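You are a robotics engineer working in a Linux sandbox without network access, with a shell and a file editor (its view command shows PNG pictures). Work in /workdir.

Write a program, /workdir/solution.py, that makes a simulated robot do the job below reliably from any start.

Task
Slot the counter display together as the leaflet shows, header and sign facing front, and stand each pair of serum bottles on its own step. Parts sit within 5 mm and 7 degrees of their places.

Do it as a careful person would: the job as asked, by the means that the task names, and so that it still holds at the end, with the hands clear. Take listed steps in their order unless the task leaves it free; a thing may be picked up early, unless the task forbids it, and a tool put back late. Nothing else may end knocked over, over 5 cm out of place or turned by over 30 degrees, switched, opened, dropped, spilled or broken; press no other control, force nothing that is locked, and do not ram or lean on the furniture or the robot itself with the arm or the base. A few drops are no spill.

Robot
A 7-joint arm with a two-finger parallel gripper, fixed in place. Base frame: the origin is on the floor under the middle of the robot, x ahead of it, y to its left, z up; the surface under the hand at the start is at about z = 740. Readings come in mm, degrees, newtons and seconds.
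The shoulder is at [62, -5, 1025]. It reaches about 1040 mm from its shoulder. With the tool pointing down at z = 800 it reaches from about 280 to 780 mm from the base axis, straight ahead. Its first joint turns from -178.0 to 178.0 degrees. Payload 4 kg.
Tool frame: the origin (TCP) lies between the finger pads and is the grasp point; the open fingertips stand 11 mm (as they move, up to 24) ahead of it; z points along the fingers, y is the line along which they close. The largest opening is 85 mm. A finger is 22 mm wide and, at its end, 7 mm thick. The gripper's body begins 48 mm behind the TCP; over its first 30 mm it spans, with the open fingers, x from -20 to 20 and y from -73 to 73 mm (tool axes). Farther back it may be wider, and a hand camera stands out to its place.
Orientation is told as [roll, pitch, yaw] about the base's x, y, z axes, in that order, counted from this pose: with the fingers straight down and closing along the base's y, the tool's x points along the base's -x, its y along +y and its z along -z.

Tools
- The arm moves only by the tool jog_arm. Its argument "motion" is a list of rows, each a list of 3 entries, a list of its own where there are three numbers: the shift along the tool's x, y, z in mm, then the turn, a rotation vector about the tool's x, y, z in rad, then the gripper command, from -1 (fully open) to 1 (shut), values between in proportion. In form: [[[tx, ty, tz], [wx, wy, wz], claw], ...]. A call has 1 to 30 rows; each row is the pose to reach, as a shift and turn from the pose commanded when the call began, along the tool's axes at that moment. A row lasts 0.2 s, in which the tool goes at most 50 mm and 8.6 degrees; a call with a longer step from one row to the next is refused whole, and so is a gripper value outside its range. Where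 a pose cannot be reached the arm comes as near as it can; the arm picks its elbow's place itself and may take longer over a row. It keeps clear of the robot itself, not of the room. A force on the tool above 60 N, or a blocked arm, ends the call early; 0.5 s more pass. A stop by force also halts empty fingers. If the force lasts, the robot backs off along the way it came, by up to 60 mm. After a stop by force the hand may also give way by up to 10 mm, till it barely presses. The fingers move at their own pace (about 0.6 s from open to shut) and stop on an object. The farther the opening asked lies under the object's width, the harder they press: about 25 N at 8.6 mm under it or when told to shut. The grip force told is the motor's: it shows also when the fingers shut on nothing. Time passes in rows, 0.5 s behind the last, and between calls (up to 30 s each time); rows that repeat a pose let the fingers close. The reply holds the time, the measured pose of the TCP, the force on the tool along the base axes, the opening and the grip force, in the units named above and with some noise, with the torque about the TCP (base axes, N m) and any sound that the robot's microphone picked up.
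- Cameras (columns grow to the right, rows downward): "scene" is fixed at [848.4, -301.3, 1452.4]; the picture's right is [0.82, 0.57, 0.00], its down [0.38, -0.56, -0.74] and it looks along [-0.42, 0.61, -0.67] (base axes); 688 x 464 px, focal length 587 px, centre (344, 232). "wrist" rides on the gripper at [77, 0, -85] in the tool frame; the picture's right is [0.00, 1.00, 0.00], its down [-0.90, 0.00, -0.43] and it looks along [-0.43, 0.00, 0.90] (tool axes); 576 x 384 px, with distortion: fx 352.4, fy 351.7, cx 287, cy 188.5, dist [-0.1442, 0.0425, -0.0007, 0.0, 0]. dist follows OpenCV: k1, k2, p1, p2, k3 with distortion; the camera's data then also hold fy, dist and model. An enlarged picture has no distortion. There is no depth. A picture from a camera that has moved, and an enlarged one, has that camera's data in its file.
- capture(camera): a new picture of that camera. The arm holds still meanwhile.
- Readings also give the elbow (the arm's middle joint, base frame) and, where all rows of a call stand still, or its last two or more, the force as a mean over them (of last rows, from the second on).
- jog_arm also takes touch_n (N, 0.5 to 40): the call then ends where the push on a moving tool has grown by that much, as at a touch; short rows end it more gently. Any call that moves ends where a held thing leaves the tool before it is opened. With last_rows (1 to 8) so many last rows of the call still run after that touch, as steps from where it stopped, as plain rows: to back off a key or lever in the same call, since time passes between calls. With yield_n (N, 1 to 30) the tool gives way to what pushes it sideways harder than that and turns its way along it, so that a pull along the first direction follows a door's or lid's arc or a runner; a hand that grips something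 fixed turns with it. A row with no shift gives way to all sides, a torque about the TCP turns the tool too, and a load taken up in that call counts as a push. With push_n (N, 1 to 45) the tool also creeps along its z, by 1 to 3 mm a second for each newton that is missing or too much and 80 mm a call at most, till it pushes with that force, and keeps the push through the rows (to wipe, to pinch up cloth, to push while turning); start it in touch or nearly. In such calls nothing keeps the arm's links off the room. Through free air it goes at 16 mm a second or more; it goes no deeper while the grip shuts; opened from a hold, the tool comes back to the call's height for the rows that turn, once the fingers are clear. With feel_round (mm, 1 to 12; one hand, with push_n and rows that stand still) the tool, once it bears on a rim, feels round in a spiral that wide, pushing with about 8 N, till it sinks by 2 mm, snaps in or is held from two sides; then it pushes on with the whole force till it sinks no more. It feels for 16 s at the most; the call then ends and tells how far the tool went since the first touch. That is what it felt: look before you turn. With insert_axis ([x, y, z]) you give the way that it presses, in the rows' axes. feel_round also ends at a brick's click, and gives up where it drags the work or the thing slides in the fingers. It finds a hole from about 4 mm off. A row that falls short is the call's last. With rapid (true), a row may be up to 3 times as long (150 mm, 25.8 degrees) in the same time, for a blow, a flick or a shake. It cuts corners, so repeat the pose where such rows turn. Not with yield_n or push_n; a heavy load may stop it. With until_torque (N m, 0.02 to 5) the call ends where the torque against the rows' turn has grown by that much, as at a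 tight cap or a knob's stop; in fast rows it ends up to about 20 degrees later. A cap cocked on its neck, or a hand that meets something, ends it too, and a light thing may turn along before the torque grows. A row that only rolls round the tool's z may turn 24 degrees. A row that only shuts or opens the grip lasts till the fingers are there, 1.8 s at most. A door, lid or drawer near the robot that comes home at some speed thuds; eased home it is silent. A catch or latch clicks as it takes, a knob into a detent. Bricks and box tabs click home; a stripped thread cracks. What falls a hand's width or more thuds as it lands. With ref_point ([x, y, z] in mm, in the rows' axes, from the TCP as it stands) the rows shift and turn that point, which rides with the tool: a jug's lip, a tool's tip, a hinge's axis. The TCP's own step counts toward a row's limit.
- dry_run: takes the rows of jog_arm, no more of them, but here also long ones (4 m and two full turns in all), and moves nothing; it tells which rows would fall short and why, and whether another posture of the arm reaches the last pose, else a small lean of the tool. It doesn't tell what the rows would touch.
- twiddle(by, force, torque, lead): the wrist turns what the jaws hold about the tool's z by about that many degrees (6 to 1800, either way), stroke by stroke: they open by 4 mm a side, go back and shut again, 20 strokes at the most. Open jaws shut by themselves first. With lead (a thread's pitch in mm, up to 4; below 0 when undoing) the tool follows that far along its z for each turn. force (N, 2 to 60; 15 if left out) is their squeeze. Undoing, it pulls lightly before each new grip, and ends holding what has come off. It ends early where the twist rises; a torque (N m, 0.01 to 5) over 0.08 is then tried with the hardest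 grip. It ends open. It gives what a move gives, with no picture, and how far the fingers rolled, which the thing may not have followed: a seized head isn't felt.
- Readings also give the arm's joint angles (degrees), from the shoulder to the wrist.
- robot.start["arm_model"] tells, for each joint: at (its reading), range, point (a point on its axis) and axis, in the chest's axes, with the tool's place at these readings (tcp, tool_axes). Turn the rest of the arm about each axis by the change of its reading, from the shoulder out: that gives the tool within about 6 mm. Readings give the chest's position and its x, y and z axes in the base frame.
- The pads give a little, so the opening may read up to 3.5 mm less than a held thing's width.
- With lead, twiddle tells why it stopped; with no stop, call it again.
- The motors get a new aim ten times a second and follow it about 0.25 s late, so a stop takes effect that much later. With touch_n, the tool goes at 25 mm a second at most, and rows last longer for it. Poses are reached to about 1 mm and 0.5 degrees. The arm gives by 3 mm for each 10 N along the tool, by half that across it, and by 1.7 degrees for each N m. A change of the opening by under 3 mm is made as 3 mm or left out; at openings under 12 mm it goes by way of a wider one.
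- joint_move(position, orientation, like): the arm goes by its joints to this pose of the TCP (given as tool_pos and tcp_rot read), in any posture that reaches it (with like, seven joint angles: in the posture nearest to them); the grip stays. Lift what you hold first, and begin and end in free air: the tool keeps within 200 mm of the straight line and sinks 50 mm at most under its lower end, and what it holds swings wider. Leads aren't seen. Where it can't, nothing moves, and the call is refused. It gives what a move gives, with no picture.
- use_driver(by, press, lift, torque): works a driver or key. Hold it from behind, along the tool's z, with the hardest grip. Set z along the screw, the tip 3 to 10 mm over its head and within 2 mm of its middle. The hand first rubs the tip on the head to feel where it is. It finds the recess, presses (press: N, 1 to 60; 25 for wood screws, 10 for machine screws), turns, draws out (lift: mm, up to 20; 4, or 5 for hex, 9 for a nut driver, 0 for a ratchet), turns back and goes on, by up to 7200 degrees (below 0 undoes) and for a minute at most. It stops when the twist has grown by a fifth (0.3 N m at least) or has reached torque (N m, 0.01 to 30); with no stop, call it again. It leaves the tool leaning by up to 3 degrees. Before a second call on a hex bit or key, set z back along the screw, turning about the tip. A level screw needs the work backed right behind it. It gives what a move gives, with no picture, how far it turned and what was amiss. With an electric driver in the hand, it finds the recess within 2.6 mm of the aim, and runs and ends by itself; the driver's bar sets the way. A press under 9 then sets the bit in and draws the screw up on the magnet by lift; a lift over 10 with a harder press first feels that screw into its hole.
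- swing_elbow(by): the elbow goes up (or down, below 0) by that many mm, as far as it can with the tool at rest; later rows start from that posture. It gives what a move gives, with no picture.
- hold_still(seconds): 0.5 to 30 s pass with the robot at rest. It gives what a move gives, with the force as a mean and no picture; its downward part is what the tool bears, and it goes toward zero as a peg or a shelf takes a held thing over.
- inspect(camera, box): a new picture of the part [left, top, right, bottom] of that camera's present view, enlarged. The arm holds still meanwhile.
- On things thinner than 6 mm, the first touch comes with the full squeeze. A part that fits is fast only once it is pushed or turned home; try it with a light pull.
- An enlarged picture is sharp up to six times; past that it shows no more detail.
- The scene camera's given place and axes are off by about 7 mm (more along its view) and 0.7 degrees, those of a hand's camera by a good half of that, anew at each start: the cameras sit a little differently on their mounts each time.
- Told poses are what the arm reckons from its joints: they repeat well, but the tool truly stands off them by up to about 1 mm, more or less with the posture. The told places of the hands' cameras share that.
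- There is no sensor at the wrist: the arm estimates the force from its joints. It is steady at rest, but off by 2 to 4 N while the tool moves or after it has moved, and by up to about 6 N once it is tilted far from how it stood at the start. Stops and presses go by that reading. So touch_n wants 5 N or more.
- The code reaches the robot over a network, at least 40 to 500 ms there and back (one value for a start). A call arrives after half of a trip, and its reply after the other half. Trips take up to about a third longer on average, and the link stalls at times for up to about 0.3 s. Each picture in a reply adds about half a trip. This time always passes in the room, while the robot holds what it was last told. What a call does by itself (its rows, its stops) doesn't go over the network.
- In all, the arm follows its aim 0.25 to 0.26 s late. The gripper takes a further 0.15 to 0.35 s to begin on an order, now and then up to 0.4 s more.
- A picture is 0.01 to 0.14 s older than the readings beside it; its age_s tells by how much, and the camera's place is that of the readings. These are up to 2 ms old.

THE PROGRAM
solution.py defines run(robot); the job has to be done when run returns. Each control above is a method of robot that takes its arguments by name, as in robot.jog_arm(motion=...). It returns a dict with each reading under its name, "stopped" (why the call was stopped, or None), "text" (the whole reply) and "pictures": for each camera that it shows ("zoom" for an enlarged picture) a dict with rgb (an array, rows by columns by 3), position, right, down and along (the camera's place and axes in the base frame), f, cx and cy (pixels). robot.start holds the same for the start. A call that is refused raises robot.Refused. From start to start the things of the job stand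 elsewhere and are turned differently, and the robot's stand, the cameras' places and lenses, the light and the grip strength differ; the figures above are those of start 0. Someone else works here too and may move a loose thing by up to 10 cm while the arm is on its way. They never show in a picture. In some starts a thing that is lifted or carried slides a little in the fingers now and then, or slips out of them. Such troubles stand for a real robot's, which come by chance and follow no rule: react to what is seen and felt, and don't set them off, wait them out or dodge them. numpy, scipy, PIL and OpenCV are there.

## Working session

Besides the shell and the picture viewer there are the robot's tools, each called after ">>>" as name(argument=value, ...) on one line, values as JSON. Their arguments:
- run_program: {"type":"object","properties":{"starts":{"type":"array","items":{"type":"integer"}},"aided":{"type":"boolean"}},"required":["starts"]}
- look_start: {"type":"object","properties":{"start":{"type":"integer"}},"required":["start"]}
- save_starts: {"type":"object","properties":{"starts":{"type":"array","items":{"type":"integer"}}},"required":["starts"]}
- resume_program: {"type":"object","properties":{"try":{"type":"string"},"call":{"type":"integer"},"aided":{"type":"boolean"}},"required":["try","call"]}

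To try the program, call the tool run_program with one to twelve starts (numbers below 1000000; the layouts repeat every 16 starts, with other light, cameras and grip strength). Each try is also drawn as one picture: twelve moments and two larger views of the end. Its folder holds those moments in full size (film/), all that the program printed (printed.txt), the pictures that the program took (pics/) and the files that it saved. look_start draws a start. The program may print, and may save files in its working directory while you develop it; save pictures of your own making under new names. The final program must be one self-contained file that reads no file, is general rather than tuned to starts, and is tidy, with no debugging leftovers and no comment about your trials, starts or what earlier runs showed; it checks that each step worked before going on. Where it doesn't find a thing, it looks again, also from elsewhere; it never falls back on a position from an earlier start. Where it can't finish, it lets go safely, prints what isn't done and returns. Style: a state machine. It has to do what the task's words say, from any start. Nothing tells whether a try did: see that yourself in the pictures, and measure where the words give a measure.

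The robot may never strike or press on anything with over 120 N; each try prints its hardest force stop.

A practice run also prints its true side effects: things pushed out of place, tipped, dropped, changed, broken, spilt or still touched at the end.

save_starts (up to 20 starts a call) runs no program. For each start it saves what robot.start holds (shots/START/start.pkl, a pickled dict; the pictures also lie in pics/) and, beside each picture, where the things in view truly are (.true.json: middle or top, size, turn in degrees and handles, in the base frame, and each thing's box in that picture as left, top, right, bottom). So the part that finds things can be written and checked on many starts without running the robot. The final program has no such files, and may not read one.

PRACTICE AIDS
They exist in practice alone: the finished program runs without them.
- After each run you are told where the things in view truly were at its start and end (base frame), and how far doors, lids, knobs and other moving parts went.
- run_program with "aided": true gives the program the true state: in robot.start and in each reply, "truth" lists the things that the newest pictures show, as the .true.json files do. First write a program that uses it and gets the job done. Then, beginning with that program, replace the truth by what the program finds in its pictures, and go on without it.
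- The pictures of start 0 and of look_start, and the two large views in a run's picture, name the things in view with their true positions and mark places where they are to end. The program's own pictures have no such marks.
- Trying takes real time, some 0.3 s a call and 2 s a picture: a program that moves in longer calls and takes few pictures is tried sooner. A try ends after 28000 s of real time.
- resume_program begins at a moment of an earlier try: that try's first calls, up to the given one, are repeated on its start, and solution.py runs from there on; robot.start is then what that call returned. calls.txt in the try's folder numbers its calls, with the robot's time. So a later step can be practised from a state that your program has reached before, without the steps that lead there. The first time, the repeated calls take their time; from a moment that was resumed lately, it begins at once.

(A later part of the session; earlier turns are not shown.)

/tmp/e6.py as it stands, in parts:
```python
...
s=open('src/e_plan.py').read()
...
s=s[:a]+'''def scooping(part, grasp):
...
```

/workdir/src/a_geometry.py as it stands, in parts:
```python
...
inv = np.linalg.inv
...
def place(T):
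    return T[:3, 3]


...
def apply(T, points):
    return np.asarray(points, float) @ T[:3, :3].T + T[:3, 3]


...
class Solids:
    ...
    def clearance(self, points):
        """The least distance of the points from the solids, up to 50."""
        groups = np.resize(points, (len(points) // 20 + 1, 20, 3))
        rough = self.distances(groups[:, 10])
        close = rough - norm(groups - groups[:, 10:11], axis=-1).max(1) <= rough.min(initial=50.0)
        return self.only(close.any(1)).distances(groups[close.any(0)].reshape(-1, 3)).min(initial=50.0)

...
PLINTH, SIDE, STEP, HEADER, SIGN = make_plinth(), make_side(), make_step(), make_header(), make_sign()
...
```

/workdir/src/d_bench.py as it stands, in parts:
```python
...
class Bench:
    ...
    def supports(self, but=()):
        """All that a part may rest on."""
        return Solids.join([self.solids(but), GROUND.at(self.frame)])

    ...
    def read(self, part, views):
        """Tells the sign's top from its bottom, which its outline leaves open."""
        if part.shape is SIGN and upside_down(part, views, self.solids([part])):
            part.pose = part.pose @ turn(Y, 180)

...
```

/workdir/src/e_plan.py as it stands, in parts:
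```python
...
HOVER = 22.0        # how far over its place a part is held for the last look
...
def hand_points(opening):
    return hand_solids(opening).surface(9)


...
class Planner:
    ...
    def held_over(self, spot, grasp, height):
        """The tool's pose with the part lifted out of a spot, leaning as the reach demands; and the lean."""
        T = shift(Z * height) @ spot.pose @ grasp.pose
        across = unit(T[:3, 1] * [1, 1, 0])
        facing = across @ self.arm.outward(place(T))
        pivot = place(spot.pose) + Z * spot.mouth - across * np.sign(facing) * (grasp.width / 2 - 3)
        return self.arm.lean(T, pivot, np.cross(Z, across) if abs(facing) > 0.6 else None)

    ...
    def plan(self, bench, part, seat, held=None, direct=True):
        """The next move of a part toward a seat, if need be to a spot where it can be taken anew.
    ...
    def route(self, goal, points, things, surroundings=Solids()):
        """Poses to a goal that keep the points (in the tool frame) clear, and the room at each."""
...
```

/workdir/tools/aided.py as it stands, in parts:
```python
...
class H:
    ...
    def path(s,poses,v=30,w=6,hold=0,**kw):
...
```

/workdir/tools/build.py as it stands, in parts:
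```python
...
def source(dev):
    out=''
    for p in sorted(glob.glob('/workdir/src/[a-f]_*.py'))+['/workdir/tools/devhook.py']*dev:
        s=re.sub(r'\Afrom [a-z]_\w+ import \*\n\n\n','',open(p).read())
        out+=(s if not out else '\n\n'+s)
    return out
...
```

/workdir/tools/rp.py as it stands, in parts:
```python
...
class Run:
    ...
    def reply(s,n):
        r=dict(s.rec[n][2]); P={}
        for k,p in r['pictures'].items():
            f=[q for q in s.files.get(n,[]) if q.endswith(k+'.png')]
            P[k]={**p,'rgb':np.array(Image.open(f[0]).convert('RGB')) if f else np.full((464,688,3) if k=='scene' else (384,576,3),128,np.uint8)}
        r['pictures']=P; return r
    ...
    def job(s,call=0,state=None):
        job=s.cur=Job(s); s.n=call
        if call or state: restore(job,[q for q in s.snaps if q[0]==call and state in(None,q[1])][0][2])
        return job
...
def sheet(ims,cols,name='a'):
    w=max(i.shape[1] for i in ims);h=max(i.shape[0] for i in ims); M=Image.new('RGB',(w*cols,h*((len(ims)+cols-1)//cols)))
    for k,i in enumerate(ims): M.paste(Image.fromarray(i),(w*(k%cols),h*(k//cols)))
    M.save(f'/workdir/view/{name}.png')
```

```bash
cd /workdir && cat tools/rp.py | cut -c1-200; sed -n 330,495p src/d_bench.py
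```

```text
"""Offline replay helpers: r=Run('013_start4'); job=r.job(call[,state]); r.view(job,call)."""
import sys,glob,pickle,types,time,os
sys.path.insert(0,'/workdir/tools'); import build
S=types.ModuleType('S'); sys.modules['S']=S; exec(compile(build.source(True),'/workdir/solution.py','exec'),S.__dict__)
globals().update({k:v for k,v in S.__dict__.items() if not k.startswith('__')})
from PIL import Image
np.set_printoptions(suppress=True,precision=2,linewidth=170)
class Diverged(Exception): pass
class Run:
    Refused=type('Refused',(Exception,),{})
    def __init__(s,name):
        s.d=glob.glob(f'/workdir/runs/{name}*')[0] if '_' not in name else f'/workdir/runs/{name}'
        s.rec=pickle.load(open(s.d+'/calls.pkl','rb')); s.n=0
        s.snaps=pickle.load(open(s.d+'/snaps.pkl','rb')) if os.path.exists(s.d+'/snaps.pkl') else []
        fs=sorted(glob.glob(s.d+'/pics/*.png'),key=lambda f:int(os.path.basename(f).split('_')[0]))
        calls=[n for n,c in enumerate(s.rec) if n and c[2] and c[2]['pictures']]
        s.files={n:[f] for n,f in zip(calls[::-1],fs[::-1])}; s.files[0]=fs[:2]
        s.start=s.reply(0)
    def reply(s,n):
        r=dict(s.rec[n][2]); P={}
        for k,p in r['pictures'].items():
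            f=[q for q in s.files.get(n,[]) if q.endswith(k+'.png')]
            P[k]={**p,'rgb':np.array(Image.open(f[0]).convert('RGB')) if f else np.full((464,688,3) if k=='scene' else (384,576,3),128,np.uint8)}
        r['pictures']=P; return r
    def take(s,kind):
        """next recorded reply of this kind; moves may be split differently"""
        if kind=='jog_arm':
            if s.n+1<len(s.rec) and s.rec[s.n+1][0]==kind: s.n+=1
            return s.reply(max(k for k in range(s.n+1) if s.rec[k][0] in('jog_arm','start')))
        s.n+=1
        while s.rec[s.n][0]=='jog_arm': s.n+=1; s.cur.arm.reading=s.reply(s.n-1)
        if s.rec[s.n][0]!=kind: raise Diverged((s.n,kind))
        return s.reply(s.n)
    def jog_arm(s,**k): return s.take('jog_arm')
    def capture(s,**k): return s.take('capture')
    def inspect(s,**k): return s.take('inspect')
    def job(s,call=0,state=None):
        job=s.cur=Job(s); s.n=call
        if call or state: restore(job,[q for q in s.snaps if q[0]==call and state in(None,q[1])][0][2])
        return job
    def view(s,job,n):
        job.arm.reading=s.reply(max(k for k in range(n+1) if s.rec[k][0] in('jog_arm','start') and s.rec[k][2]))
        (k,p),=s.reply(n)['pictures'].items()
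        return job.eyes.view(p,'wrist' if k=='wrist' else 'scene')
    def truth(s,n): return s.rec[n][2].get('truth')
def overlay(view,bodies,others=Solids(),s=1,hand=True):
    im=cv2.resize(np.clip(view.image*view.camera.gains*1.2,0,255).astype(np.uint8),None,fx=s,fy=s,interpolation=cv2.INTER_CUBIC)
    if hand:
        cs,_=cv2.findContours(cv2.resize((~view.clear[CUT]).astype(np.uint8),None,fx=s,fy=s),cv2.RETR_LIST,cv2.CHAIN_APPROX_NONE); cv2.drawContours(im,cs,-1,(255,0,255),1)
    for b in bodies:
        m=match_edges(b.shape,b.pose,view,Solids.join([others]+[o.solids for o in bodies if o is not b]),1.2)
        if m is None: continue
        ok=(m[4]>.25)&(abs(m[2])<.5+2*m[3])
        for p,o in zip(view.project(m[0]),ok): cv2.circle(im,tuple(np.round(((p+.5)*s-.5)*16).astype(int)),14,(0,255,0) if o else (255,0,0),-1,cv2.LINE_AA,4)
    return im
def sheet(ims,cols,name='a'):
    w=max(i.shape[1] for i in ims);h=max(i.shape[0] for i in ims); M=Image.new('RGB',(w*cols,h*((len(ims)+cols-1)//cols)))
    for k,i in enumerate(ims): M.paste(Image.fromarray(i),(w*(k%cols),h*(k//cols)))
    M.save(f'/workdir/view/{name}.png')
        spots = grid(self.plinth.pose @ shift(0, 0, -13), (-130, 130), (-130, 130), 8)
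        for seed in search(PLINTH, views, resting_poses(PLINTH, views, spots)):
            for facing in (UPRIGHT, HALF_TURN):
                move = seed.pose @ facing @ inv(self.plinth.pose)
                moved = [Body(body.shape, move @ body.pose) for body in mounted]
                fits = refine(moved, views, [Play(moved, RESTING)], FAR)
                if best is None or together(fits).merit > together(best).merit:
                    best = fits
        found = best is not None and convincing(PLINTH, together(best))
        if found:
            self.follow_board(levelled(best[0].pose, 0) @ inv(levelled(self.plinth.pose, 0)), views)
            adopt(mounted, best)
        return found

    def follow_board(self, move, views):
        """Moves the board and all that is on it as the plinth has moved, if the racks show that it went along."""
        merits = []
        for T in (np.eye(4), move):
            racks = [Body(rack.shape, T @ rack.pose) for rack in self.racks]
            merits.append(together(refine(racks, views, [Play(racks, ON_BOARD)], FAR[2:])).merit if racks else 0)
        if merits[1] > merits[0]:
            self.frame = move @ self.frame
            for body in self.bodies + self.racks + self.homes:
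                body.pose = move @ body.pose

    def find_rack(self, rack, views, held):
        """Looks for a rack round where it was, since the board may have been pushed along."""
        others = Solids.join([self.solids([rack]), held.solids])
        fits = [fit_one(rack.shape, rack.pose @ shift(x, y, 0), views, ON_BOARD, others, FAR[2:])
                for x, y in product((-8, 0, 8), repeat=2)]
        best = max(fits, key=lambda fit: fit.merit)
        if convincing(rack.shape, best):
            rack.pose = best.pose

    def recount(self, views, plainly=0.0):
        """Checks every part against the pictures and looks for the missing; True if all are found.

        A missing part has to show by so much more plainly than one that is where it was.
        """
        if not convincing(PLINTH, self.follow_up(views)[self.plinth]):
            self.relocate(views)
        for shape in dict.fromkeys(self.missing()):
            self.find(shape, views, plainly)
        fits = self.follow_up(views, reaches=NEAR)
        gone = [part for part in self.parts if fits[part].seen > 150 and not convincing(part.shape, fits[part])]
        for part in gone:
            self.lose(part)
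        for shape in dict.fromkeys(self.missing() if gone else ()):
            self.find(shape, views, plainly)
        for part in self.parts:
            self.read(part, views)
        return not self.missing()

    def read(self, part, views):
        """Tells the sign's top from its bottom, which its outline leaves open."""
        if part.shape is SIGN and upside_down(part, views, self.solids([part])):
            part.pose = part.pose @ turn(Y, 180)

    def floor(self, shape, back):
        """Places on and beside the board, up to so far back, where a part may rest."""
        small = shape.round or shape is SIGN
        return grid(self.frame, (-520, 520), (-260 if small else -205, back), 5 if small else 7)

    def find_upright(self, shape, views):
        """Looks for the parts of a shape that stand on the board."""
        poses = resting_poses(shape, views, self.floor(shape, 150))
        self.admit(shape, search(shape, views, poses, self.solids(), False, 14, STOCK[shape]), views, RESTING)

    def find(self, shape, views, plainly):
        """Looks for the missing parts of a shape, however they stand, lie or lean."""
        masked = [view.without(self.bodies + self.racks) for view in views]
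        traces = self.traces.get(shape, [])
        spots = np.r_[self.floor(shape, 220), grid(self.plinth.pose @ shift(0, 0, 13), (-100, 100), (-111, 111), 6)]
        spaces = [(self.frame, np.mgrid[-520:520:8, -260:260:8, 0:230:8])]
        spaces += [(levelled(pose, self.level), np.mgrid[-80:81:8, -80:81:8, 0:81:8]) for pose in traces[:1]]
        guesses = [resting_poses(shape, masked, spots, rest) for rest in shape.rests]
        guesses += [resting_poses(shape, masked, spots[norm((spots - place(pose))[:, :2], axis=1) < 130])
                    for pose in traces[:1]]
        guesses += [loose_poses(shape, masked, apply(frame, np.moveaxis(space, 0, -1)), 8, colour)
                    for frame, space in spaces for colour in {shape.colour, shape.back}]
        likely = [self.seat_pose(seat) for seat in SEATS if seat.shape is shape] + traces
        fits = [fit_one(shape, pose, views, (5,) * 6, self.solids(), FAR[1:]) for pose in likely]
        for poses in guesses:
            fits += search(shape, masked, poses, self.solids(), True, 5, self.missing().count(shape))
        if shape is SIGN and traces:    # till its lettering shows, it is taken to have turned as little as it can
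            fits = [fit if fit.pose[:3, 0] @ traces[0][:3, 0] > 0 else replace(fit, pose=fit.pose @ turn(Y, 180))
                    for fit in fits]
        self.admit(shape, fits, views, (2,) * 6, plainly)

    def admit(self, shape, fits, views, freedom, plainly=0.0):
        """Takes up the best of these fits that show plainly and rest on something without cutting into it."""
        for fit in sorted(fits, key=lambda fit: -fit.merit):
            if shape in self.missing():
                fit = fit_one(shape, fit.pose, views, freedom, self.solids(), NEAR[1:])
                part = Body(shape, fit.pose)
                if (convincing(shape, fit, plainly) and fit.least > shape.proof / 2
                        and self.obstacles().clearance(part.points) < 6
                        and self.surroundings.distances(part.points).min(0).max() > 0
                        and self.supports([self.plinth]).clearance(part.points) > (-9.5 if shape.round else -3.5)
                        and self.solids().clearance(part.solids.poses[:, :3, 3]) > 0):
                    self.parts.append(part)


def adopt(bodies, fits):
    for body, fit in zip(bodies, fits):
        body.pose = fit.pose


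def balance_on_plinth(views, plinth_pose):
    """Takes a camera's colour cast from the plinth's bare top."""
    patch = grid(plinth_pose @ shift(0, 0, 13), (-55, 56), (-80, 100), 10)
    pixels = []
    for view in views:
        at = view.project(patch)
        pixels.append(view.rgb(at)[view.holds(at, 2) & ~view.hand.hide(view.eye, patch, 5)] / view.camera.gains)
    if sum(map(len, pixels)) > 30:
        views[0].camera.balance(np.concatenate(pixels), PLINTH_RGB)


def find_plinth(view):
    """The plinth's rough pose from one picture, or None."""
    spots = grid(shift(0, 0, BOARD_LEVEL), (-400, 1000), (-1000, 1000), 10)
    fits = search(PLINTH, [view], resting_poses(PLINTH, [view], spots))
    fits = [fit_one(PLINTH, fit.pose, [view], (20, 20, 10, 1, 1, 20), reaches=FAR) for fit in fits]
    best = max(fits, key=lambda fit: fit.merit, default=None)
    return best.pose if best and best.seen > 450 and best.support > 0.5 else None


def take_stock(views, rough):
    """Corrects the wrist camera on the plinth and finds the parts; None if it isn't the plinth."""
    camera, mount = views[0].camera, (4, 4, 6, 0.5, 0.5, 0.5)
    camera.correction = np.eye(4)
    spots = grid(shift(*place(rough)[:2], BOARD_LEVEL), (-120, 120), (-120, 120), 8)
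    seeds = [(fit, np.eye(4)) for fit in search(PLINTH, views, resting_poses(PLINTH, views, spots))]
    for _ in range(3):
        guesses = []
        for (seed, camera.correction), facing in product(seeds, (UPRIGHT, HALF_TURN)):
            body = Body(PLINTH, levelled(seed.pose, BOARD_LEVEL + 13) @ facing)
            plays = [Play([body], (20, 20, 3, 0, 0, 20))]
            guesses.append((refine([body], views, plays, (14, *FAR), cameras={camera: mount})[0], camera.correction))
        seeds = sorted(guesses, key=lambda guess: -guess[0].merit)[:1]
    if not seeds or seeds[0][0].support < 0.55:
        return None
    fit, camera.correction = seeds[0]
    balance_on_plinth(views, fit.pose)
    bench = Bench(fit.pose)
    for shape in STOCK:
        bench.find_upright(shape, views)
    bodies = bench.bodies
    plays = [Play([body], (5, 5, 0.2, 0, 0, 5)) for body in bodies] + [Play(bodies, (0, 0, 3, 0, 0, 0))]
    adopt(bodies, refine(bodies, views, plays, NEAR, cameras={camera: mount}))
    bench.frame = bench.plinth.pose @ shift(0, 0, -13)
    bench.note_homes()
    return bench


def correct_scene_camera(bench, views):
    """Lines the scene camera up with the things whose poses the wrist camera has measured."""
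    camera, racks = views[0].camera, bench.solids(bench.bodies)
    guesses = []
    for tilt in [(0, 0), (0.7, 0.7), (0.7, -0.7), (-0.7, 0.7), (-0.7, -0.7)]:
        camera.correction = turn([*tilt, 0])
        fits = refine(bench.bodies, views, [], (20, 14, *FAR), racks, {camera: (7, 7, 10, 0.8, 0.8, 0.8)})
        guesses.append((sum(fit.merit for fit in fits), camera.correction))
    camera.correction = max(guesses, key=lambda guess: guess[0])[1]
    balance_on_plinth(views, bench.plinth.pose)
```

```bash
cd /workdir && cat > /tmp/a1.py <<'EOF'
from rp import *
run=Run('076_start4015'); rec=run.rec
print([ (s[0],s[1]) for s in run.snaps][:14])
for i in range(54,80):
    name,args,r=rec[i][:3]
    if not r: print(i,name,'refused'); continue
    T={}
    for t in r.get('truth') or []: T.setdefault(t['name'].split()[-1],[]).append((np.round(t['centre']).astype(int).tolist(),round(t.get('tilt',0))))
    print(i,name[:4],len(args.get('motion',[])) if isinstance(args,dict) else '',np.round(r['tool_pos']).astype(int),np.round(r['tcp_rot']).astype(int),'F',r['ft_force'],'w',r['width'],(r['stopped'] or '')[:40], *( [T.get('side'),T.get('plinth')] if name!='jog_arm' else []))
ims=[]
for n in sorted(run.files):
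    if 55<=n<=76:
        im=Image.open(run.files[n][0]).convert('RGB').resize((430,290)); ims.append(np.array(im)); print(n,os.path.basename(run.files[n][0]),end='; ')
sheet(ims,3)
EOF
PYTHONPATH=tools:$PYTHONPATH python /tmp/a1.py
```

```text
[(0, 'survey'), (20, 'choose'), (20, 'approach'), (24, 'grasp'), (32, 'lift'), (33, 'carry'), (34, 'recover'), (36, 'search'), (55, 'choose'), (55, 'approach'), (59, 'grasp'), (67, 'lift'), (68, 'carry'), (69, 'aim')]Traceback (most recent call last):
  File "/tmp/a1.py", line 9, in <module>
    print(i,name[:4],len(args.get('motion',[])) if isinstance(args,dict) else '',np.round(r['tool_pos']).astype(int),np.round(r['tcp_rot']).astype(int),'F',r['ft_force'],'w',r['width'],(r['stopped'] or '')[:40], *( [T.get('side'),T.get('plinth')] if name!='jog_arm' else []))
                                                                                          ~^^^^^^^^^^^^
KeyError: 'tool_pos'
```

View /workdir/view/a.png

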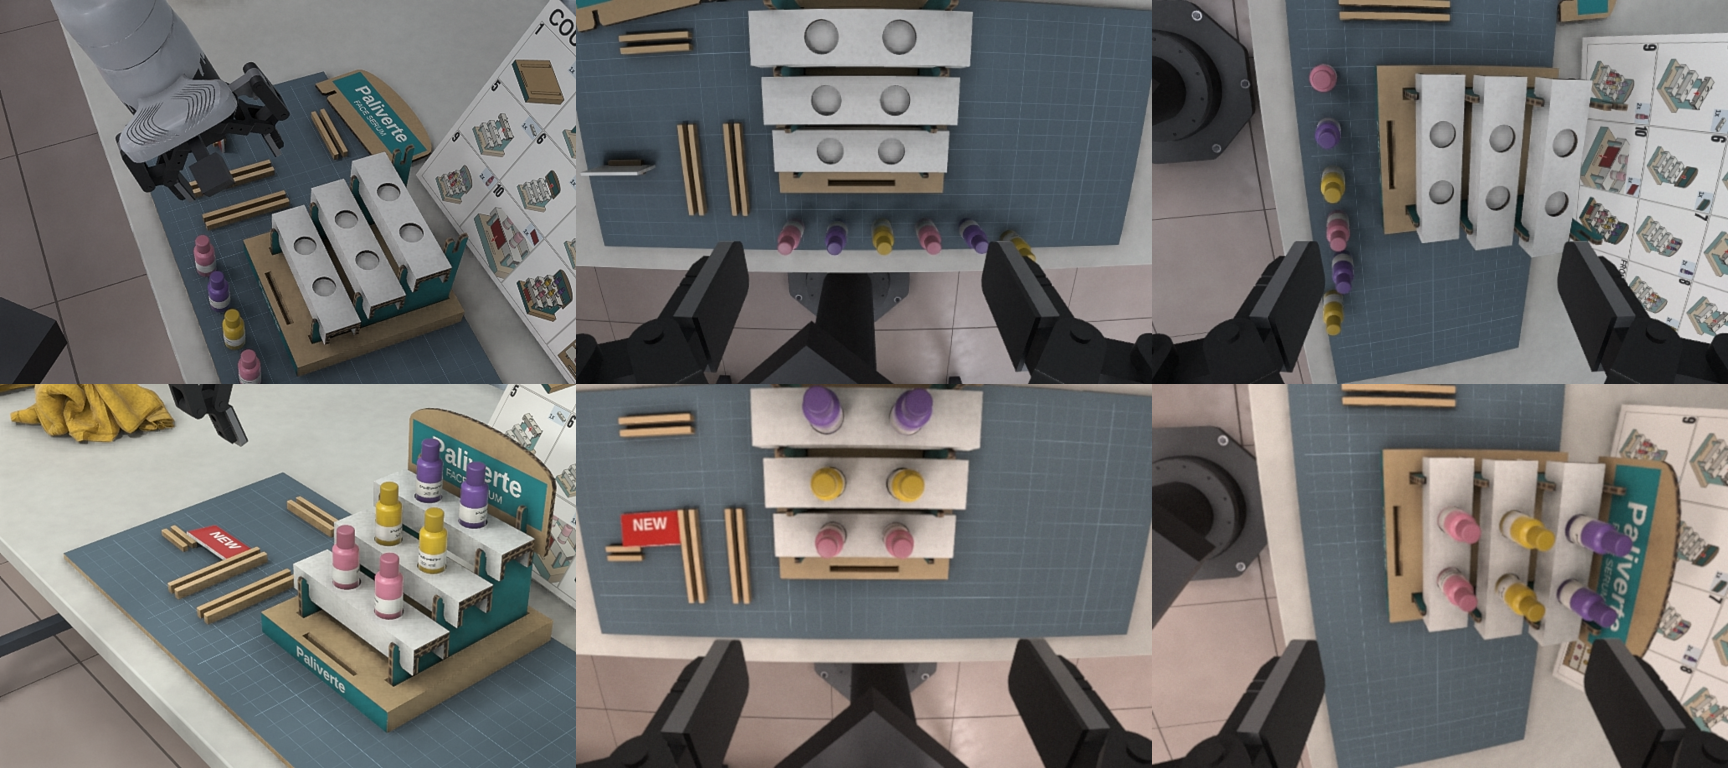

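```bash
cd /workdir && python - <<'EOF'
s=open('/tmp/a1.py').read()
a=s.index("    print(i,name[:4]"); b=s.index("ims=[]")
s=s[:a]+"""    if 'tool_pos' in r: print(i,name[:4],len(args.get('motion',[])),np.round(r['tool_pos']).astype(int),np.round(r['tcp_rot']).astype(int),'F',r['ft_force'],'w',r['width'],(r['stopped'] or '')[:40])
    else: print(i,name[:4],T.get('side'),T.get('plinth'))
"""+s[b:]
open('/tmp/a1.py','w').write(s)
EOF
PYTHONPATH=tools:$PYTHONPATH python /tmp/a1.py
```

```text
[(0, 'survey'), (20, 'choose'), (20, 'approach'), (24, 'grasp'), (32, 'lift'), (33, 'carry'), (34, 'recover'), (36, 'search'), (55, 'choose'), (55, 'approach'), (59, 'grasp'), (67, 'lift'), (68, 'carry'), (69, 'aim')]
54 insp [([368, 430, 825], 27), ([336, 445, 824], 6)] [([557, 345, 761], 0)]
55 insp [([368, 430, 825], 27), ([336, 445, 824], 6)] [([557, 345, 761], 0)]
56 jog_ 4 [ 607  117 1076] [-15  10 132] F [-0.1, 1.4, -0.5] w 85.1 
57 jog_ 18 [346 511 899] [  0  36 135] F [3.3, -0.1, 0.1] w 85.1 
58 capt [([368, 430, 825], 27), ([336, 445, 824], 6)] [([557, 345, 761], 0)]
59 insp [([368, 430, 825], 27), ([336, 445, 824], 6)] [([557, 345, 761], 0)]
60 jog_ 1 [349 507 892] [  1  36 135] F [2.1, 0.6, 0.0] w 85.1 
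61 jog_ 4 [366 490 860] [  0  36 135] F [2.2, 2.0, 0.4] w 85.1 
62 jog_ 1 [365 492 863] [  0  36 135] F [1.8, 1.7, -0.6] w 85.1 
63 jog_ 1 [365 490 861] [  0  36 134] F [2.2, 1.5, -1.1] w 85.1 
64 jog_ 1 [365 491 861] [  0  36 135] F [2.4, 1.2, -0.2] w 85.1 
65 capt [([368, 430, 825], 27), ([336, 445, 824], 6)] [([557, 345, 761], 0)]
66 jog_ 1 [366 490 859] [  0  36 135] F [1.9, 2.4, -1.2] w 85.1 
67 jog_ 4 [366 490 859] [  0  36 135] F [1.3, 3.2, 0.6] w 78.1 
68 jog_ 3 [366 489 875] [  0  36 135] F [0.7, 2.2, -0.6] w 78.1 
69 jog_ 22 [649 343 911] [  0  30 135] F [4.3, 1.3, 6.3] w 78.1 
70 capt [([558, 320, 826], 9), ([596, 322, 904], 87)] [([708, 251, 761], 0)]
71 insp [([558, 320, 826], 9), ([595, 322, 904], 87)] [([708, 251, 761], 0)]
72 jog_ 24 [ 524  311 1082] [   0   10 -135] F [0.1, 1.2, -1.7] w 78.1 
73 capt [([546, 332, 824], 5), ([545, 258, 1083], 107)] [([708, 251, 761], 0)]
74 insp [([546, 332, 824], 5), ([545, 258, 1083], 107)] [([708, 251, 761], 0)]
75 insp [([546, 332, 824], 5), ([545, 258, 1083], 107)] [([708, 251, 761], 0)]
76 jog_ 30 [289 406 918] [ 107   75 -107] F [0.2, 5.0, -1.0] w 78.1 
77 jog_ 30 [288 407 908] [-130   56    0] F [2.0, 6.7, 0.2] w 78.1 
78 jog_ 3 [288 407 909] [-130   56    0] F [2.0, 6.7, 0.2] w 78.1 
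79 jog_ 3 [288 407 938] [-130   56    0] F [1.6, 6.9, -1.4] w 78.1 
55 068_zoom.png; 58 072_wrist.png; 59 073_zoom.png; 65 080_wrist.png; 70 086_wrist.png; 71 087_zoom.png; 73 090_wrist.png; 74 091_zoom.png; 75 092_zoom.png; 
```

View /workdir/view/a.png

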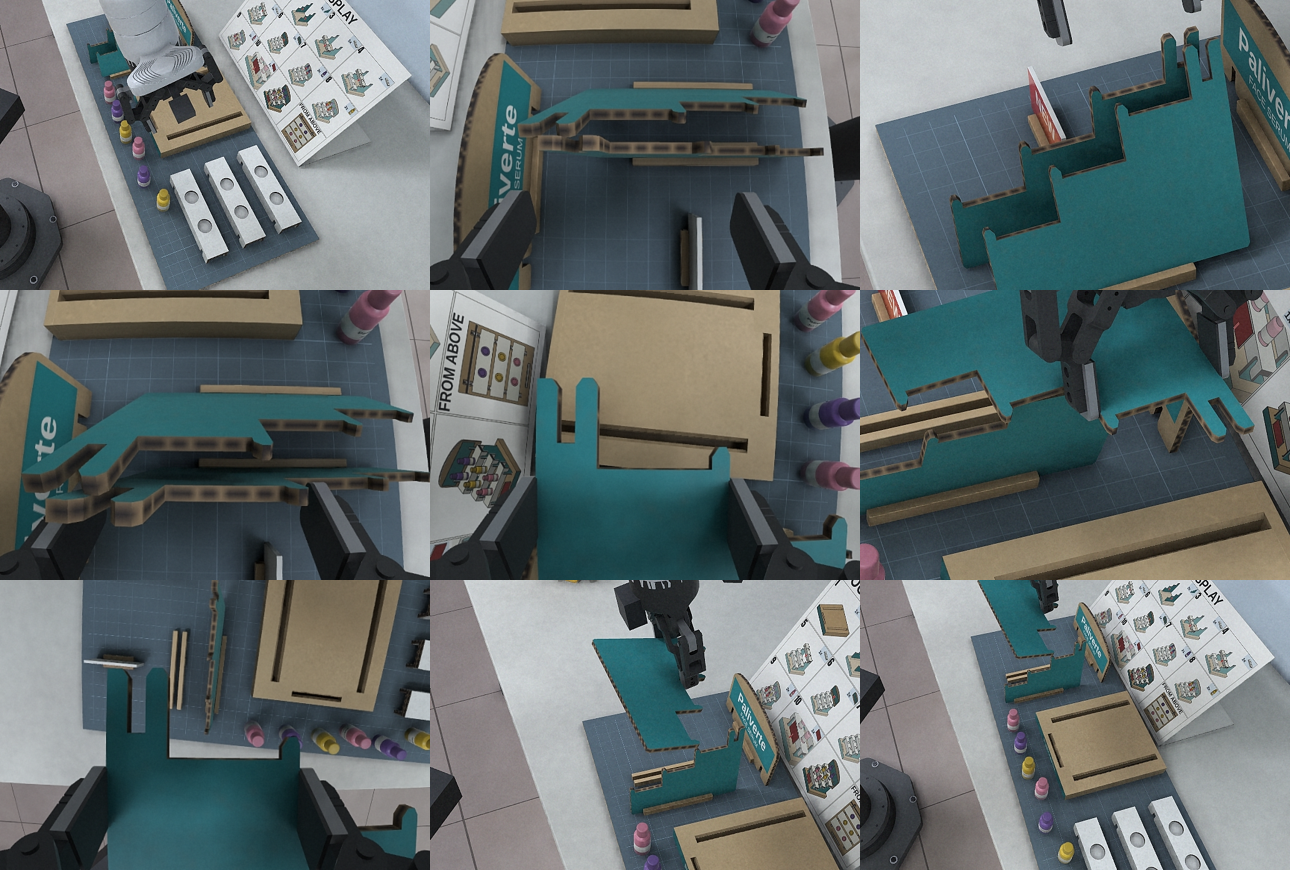

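```bash
cd /workdir && cat > /tmp/a2.py <<'EOF'
from rp import *
run=Run('076_start4015'); job=run.job(68,'carry'); b=job.bench
job.arm.reading=run.reply(68)
print('held',job.held.width,'source depth',job.plan.source.depth,'parts',[(p.shape.name,apply(inv(b.frame),place(p.pose))) for p in b.parts if p.shape is SIDE])
t=job.plan.target; goal=job.planner.held_over(t,job.held,t.depth+HOVER)[0]
hand=hand_points(round(job.arm.width)); load=apply(inv(job.held.pose),job.plan.part.shape.points)
poses,rooms=job.planner.route(goal,np.r_[hand,load],b.supports(),b.surroundings)
for T,r in zip([job.arm.pose,*poses],[0,*rooms]): print(apply(inv(b.frame),place(T)),round(r,1),'hand',round(b.supports().clearance(apply(T,hand)),1),'load',round(b.supports().clearance(apply(T,load)),1), 'bottom', round(apply(T,load)[:,2].min()-b.level))
print(np.round([m[0] for m in run.rec[69][1]['motion']]))
EOF
PYTHONPATH=tools:$PYTHONPATH python /tmp/a2.py; grep -n "def clearance" -B14 -A22 src/a_geometry.py
```

```text
held 78 source depth 13 parts [('side', array([-193.79,  -73.65,   78.8 ]))]
[-239.23  -32.57  129.78] 0 hand 0.7 load -1.6 bottom 18
[-239.23  -32.57  144.68] -1.8 hand -0.2 load -1.8 bottom 31
[-239.23  -32.57  159.58] -2.1 hand 3.1 load -2.1 bottom 45
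[-239.23  -32.57  174.48] -2.4 hand 15.4 load -2.4 bottom 58
[-239.23  -32.57  189.38] -1.9 hand 28.7 load -1.9 bottom 71
[-239.23  -32.57  204.28] -1.1 hand 43.0 load -1.1 bottom 85
[-239.23  -32.57  219.18] -2.2 hand 50.0 load -2.2 bottom 98
[-231.5   -30.13  225.98] -2.3 hand 50.0 load -2.3 bottom 104
[-217.3   -25.64  225.98] 3.2 hand 50.0 load 3.2 bottom 105
[-203.09  -21.14  225.98] 13.2 hand 50.0 load 13.2 bottom 105
[-188.89  -16.65  225.98] 21.9 hand 50.0 load 21.9 bottom 106
[-174.68  -12.16  225.98] 33.7 hand 50.0 load 33.7 bottom 106
[-160.47   -7.66  225.98] 45.8 hand 50.0 load 45.8 bottom 106
[-146.27   -3.17  225.98] 50.0 hand 50.0 load 50.0 bottom 107
[-132.06    1.33  225.98] 50.0 hand 50.0 load 50.0 bottom 107
[-117.85    5.82  225.98] 48.8 hand 50.0 load 48.8 bottom 107
[-103.65   10.31  225.98] 48.4 hand 50.0 load 48.4 bottom 107
[-89.44  14.81 225.98] 50.0 hand 50.0 load 50.0 bottom 107
[-75.24  19.3  225.98] 50.0 hand 50.0 load 50.0 bottom 108
[-61.03  23.79 225.98] 50.0 hand 50.0 load 50.0 bottom 108
[-46.82  28.29 225.98] 50.0 hand 50.0 load 50.0 bottom 108
[-32.62  32.78 225.98] 50.0 hand 50.0 load 50.0 bottom 108
[-18.41  37.27 225.98] 50.0 hand 50.0 load 50.0 bottom 108
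[ -4.2   41.77 225.98] 50.0 hand 50.0 load 50.0 bottom 108
[ 10.    46.26 225.98] 50.0 hand 50.0 load 50.0 bottom 108
[ 24.21  50.75 225.98] 50.0 hand 50.0 load 50.0 bottom 108
[ 38.41  55.25 225.98] 50.0 hand 50.0 load 50.0 bottom 108
[ 52.62  59.74 225.98] 50.0 hand 50.0 load 50.0 bottom 108
[ 61.68  62.61 220.58] 50.0 hand 50.0 load 50.0 bottom 103
[ 61.68  62.61 205.68] 50.0 hand 50.0 load 50.0 bottom 90
[ 61.68  62.61 190.78] 49.5 hand 50.0 load 49.5 bottom 76
[ 61.68  62.61 175.88] 35.7 hand 50.0 load 35.7 bottom 62
[ 61.68  62.61 160.98] 21.9 hand 50.0 load 21.9 bottom 48
[[  7.  -0.  -9.]
 [ 14.  -0. -19.]
 [ 21.  -0. -28.]
 [ 27.  -0. -38.]
 [ 34.  -0. -47.]
 [ 41.  -0. -57.]
 [ 48.  -0. -66.]
 [ 56.  -1. -73.]
 [ 67.  -4. -70.]
 [ 76.  -8. -64.]
 [ 88. -13. -55.]
 [110. -21. -39.]
 [134. -31. -21.]
 [158. -40.  -4.]
 [182. -49.  14.]
 [206. -59.  31.]
 [230. -68.  48.]
 [254. -78.  66.]
 [278. -87.  83.]
 [296. -96. 105.]
 [277. -96. 130.]
 [262. -95. 152.]]
118-
119-    def near(self, centre, radius):
120-        return self.only(self.distances(np.array([centre]))[:, 0] < radius)
121-
122-    def distances(self, points):
123-        """Signed distance of each point (columns) from each solid (rows)."""
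124-        q = np.abs(self.local(points)) - self.halves[:, None]
125-        radii = self.radii[:, None]
126-        across = q[..., :2] + radii[..., None]
127-        across = norm(np.maximum(across, 0), axis=-1) + np.minimum(across.max(-1), 0) - radii
128-        up = q[..., 2]
129-        outside = np.hypot(np.maximum(across, 0), np.maximum(up, 0))
130-        return outside + np.minimum(np.maximum(across, up), 0)
131-
132:    def clearance(self, points):
133-        """The least distance of the points from the solids, up to 50."""
134-        groups = np.resize(points, (len(points) // 20 + 1, 20, 3))
135-        rough = self.distances(groups[:, 10])
136-        close = rough - norm(groups - groups[:, 10:11], axis=-1).max(1) <= rough.min(initial=50.0)
137-        return self.only(close.any(1)).distances(groups[close.any(0)].reshape(-1, 3)).min(initial=50.0)
138-
139-    def hide(self, eye, points, grow=0.0):
140-        """Which of the points lie behind a solid, seen from the eye."""
141-        halves = (self.halves + grow - 0.3 * self.radii[:, None] * [1, 1, 0])[:, None]
142-        start = self.local(np.array([eye]))
143-        ray = self.local(points) - start
144-        ray[np.abs(ray) < 1e-9] = 1e-9
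145-        a, b = (-halves - start) / ray, (halves - start) / ray
146-        enter, leave = np.minimum(a, b).max(-1), np.maximum(a, b).min(-1)
147-        return ((enter < leave) & (enter > 0) & (enter < 1)).any(0)
148-
149-    def surface(self, spacing):
150-        """Points spread over the faces of the solids, with neighbours following each other."""
151-        points = []
152-        for T, half, radius in zip(self.poses, self.halves, self.radii):
153-            axes = [np.linspace(-h, h, int(np.ceil(2 * h / spacing)) + 1) for h in half]
154-            grid = np.stack(np.meshgrid(*axes), -1).reshape(-1, 3)
```

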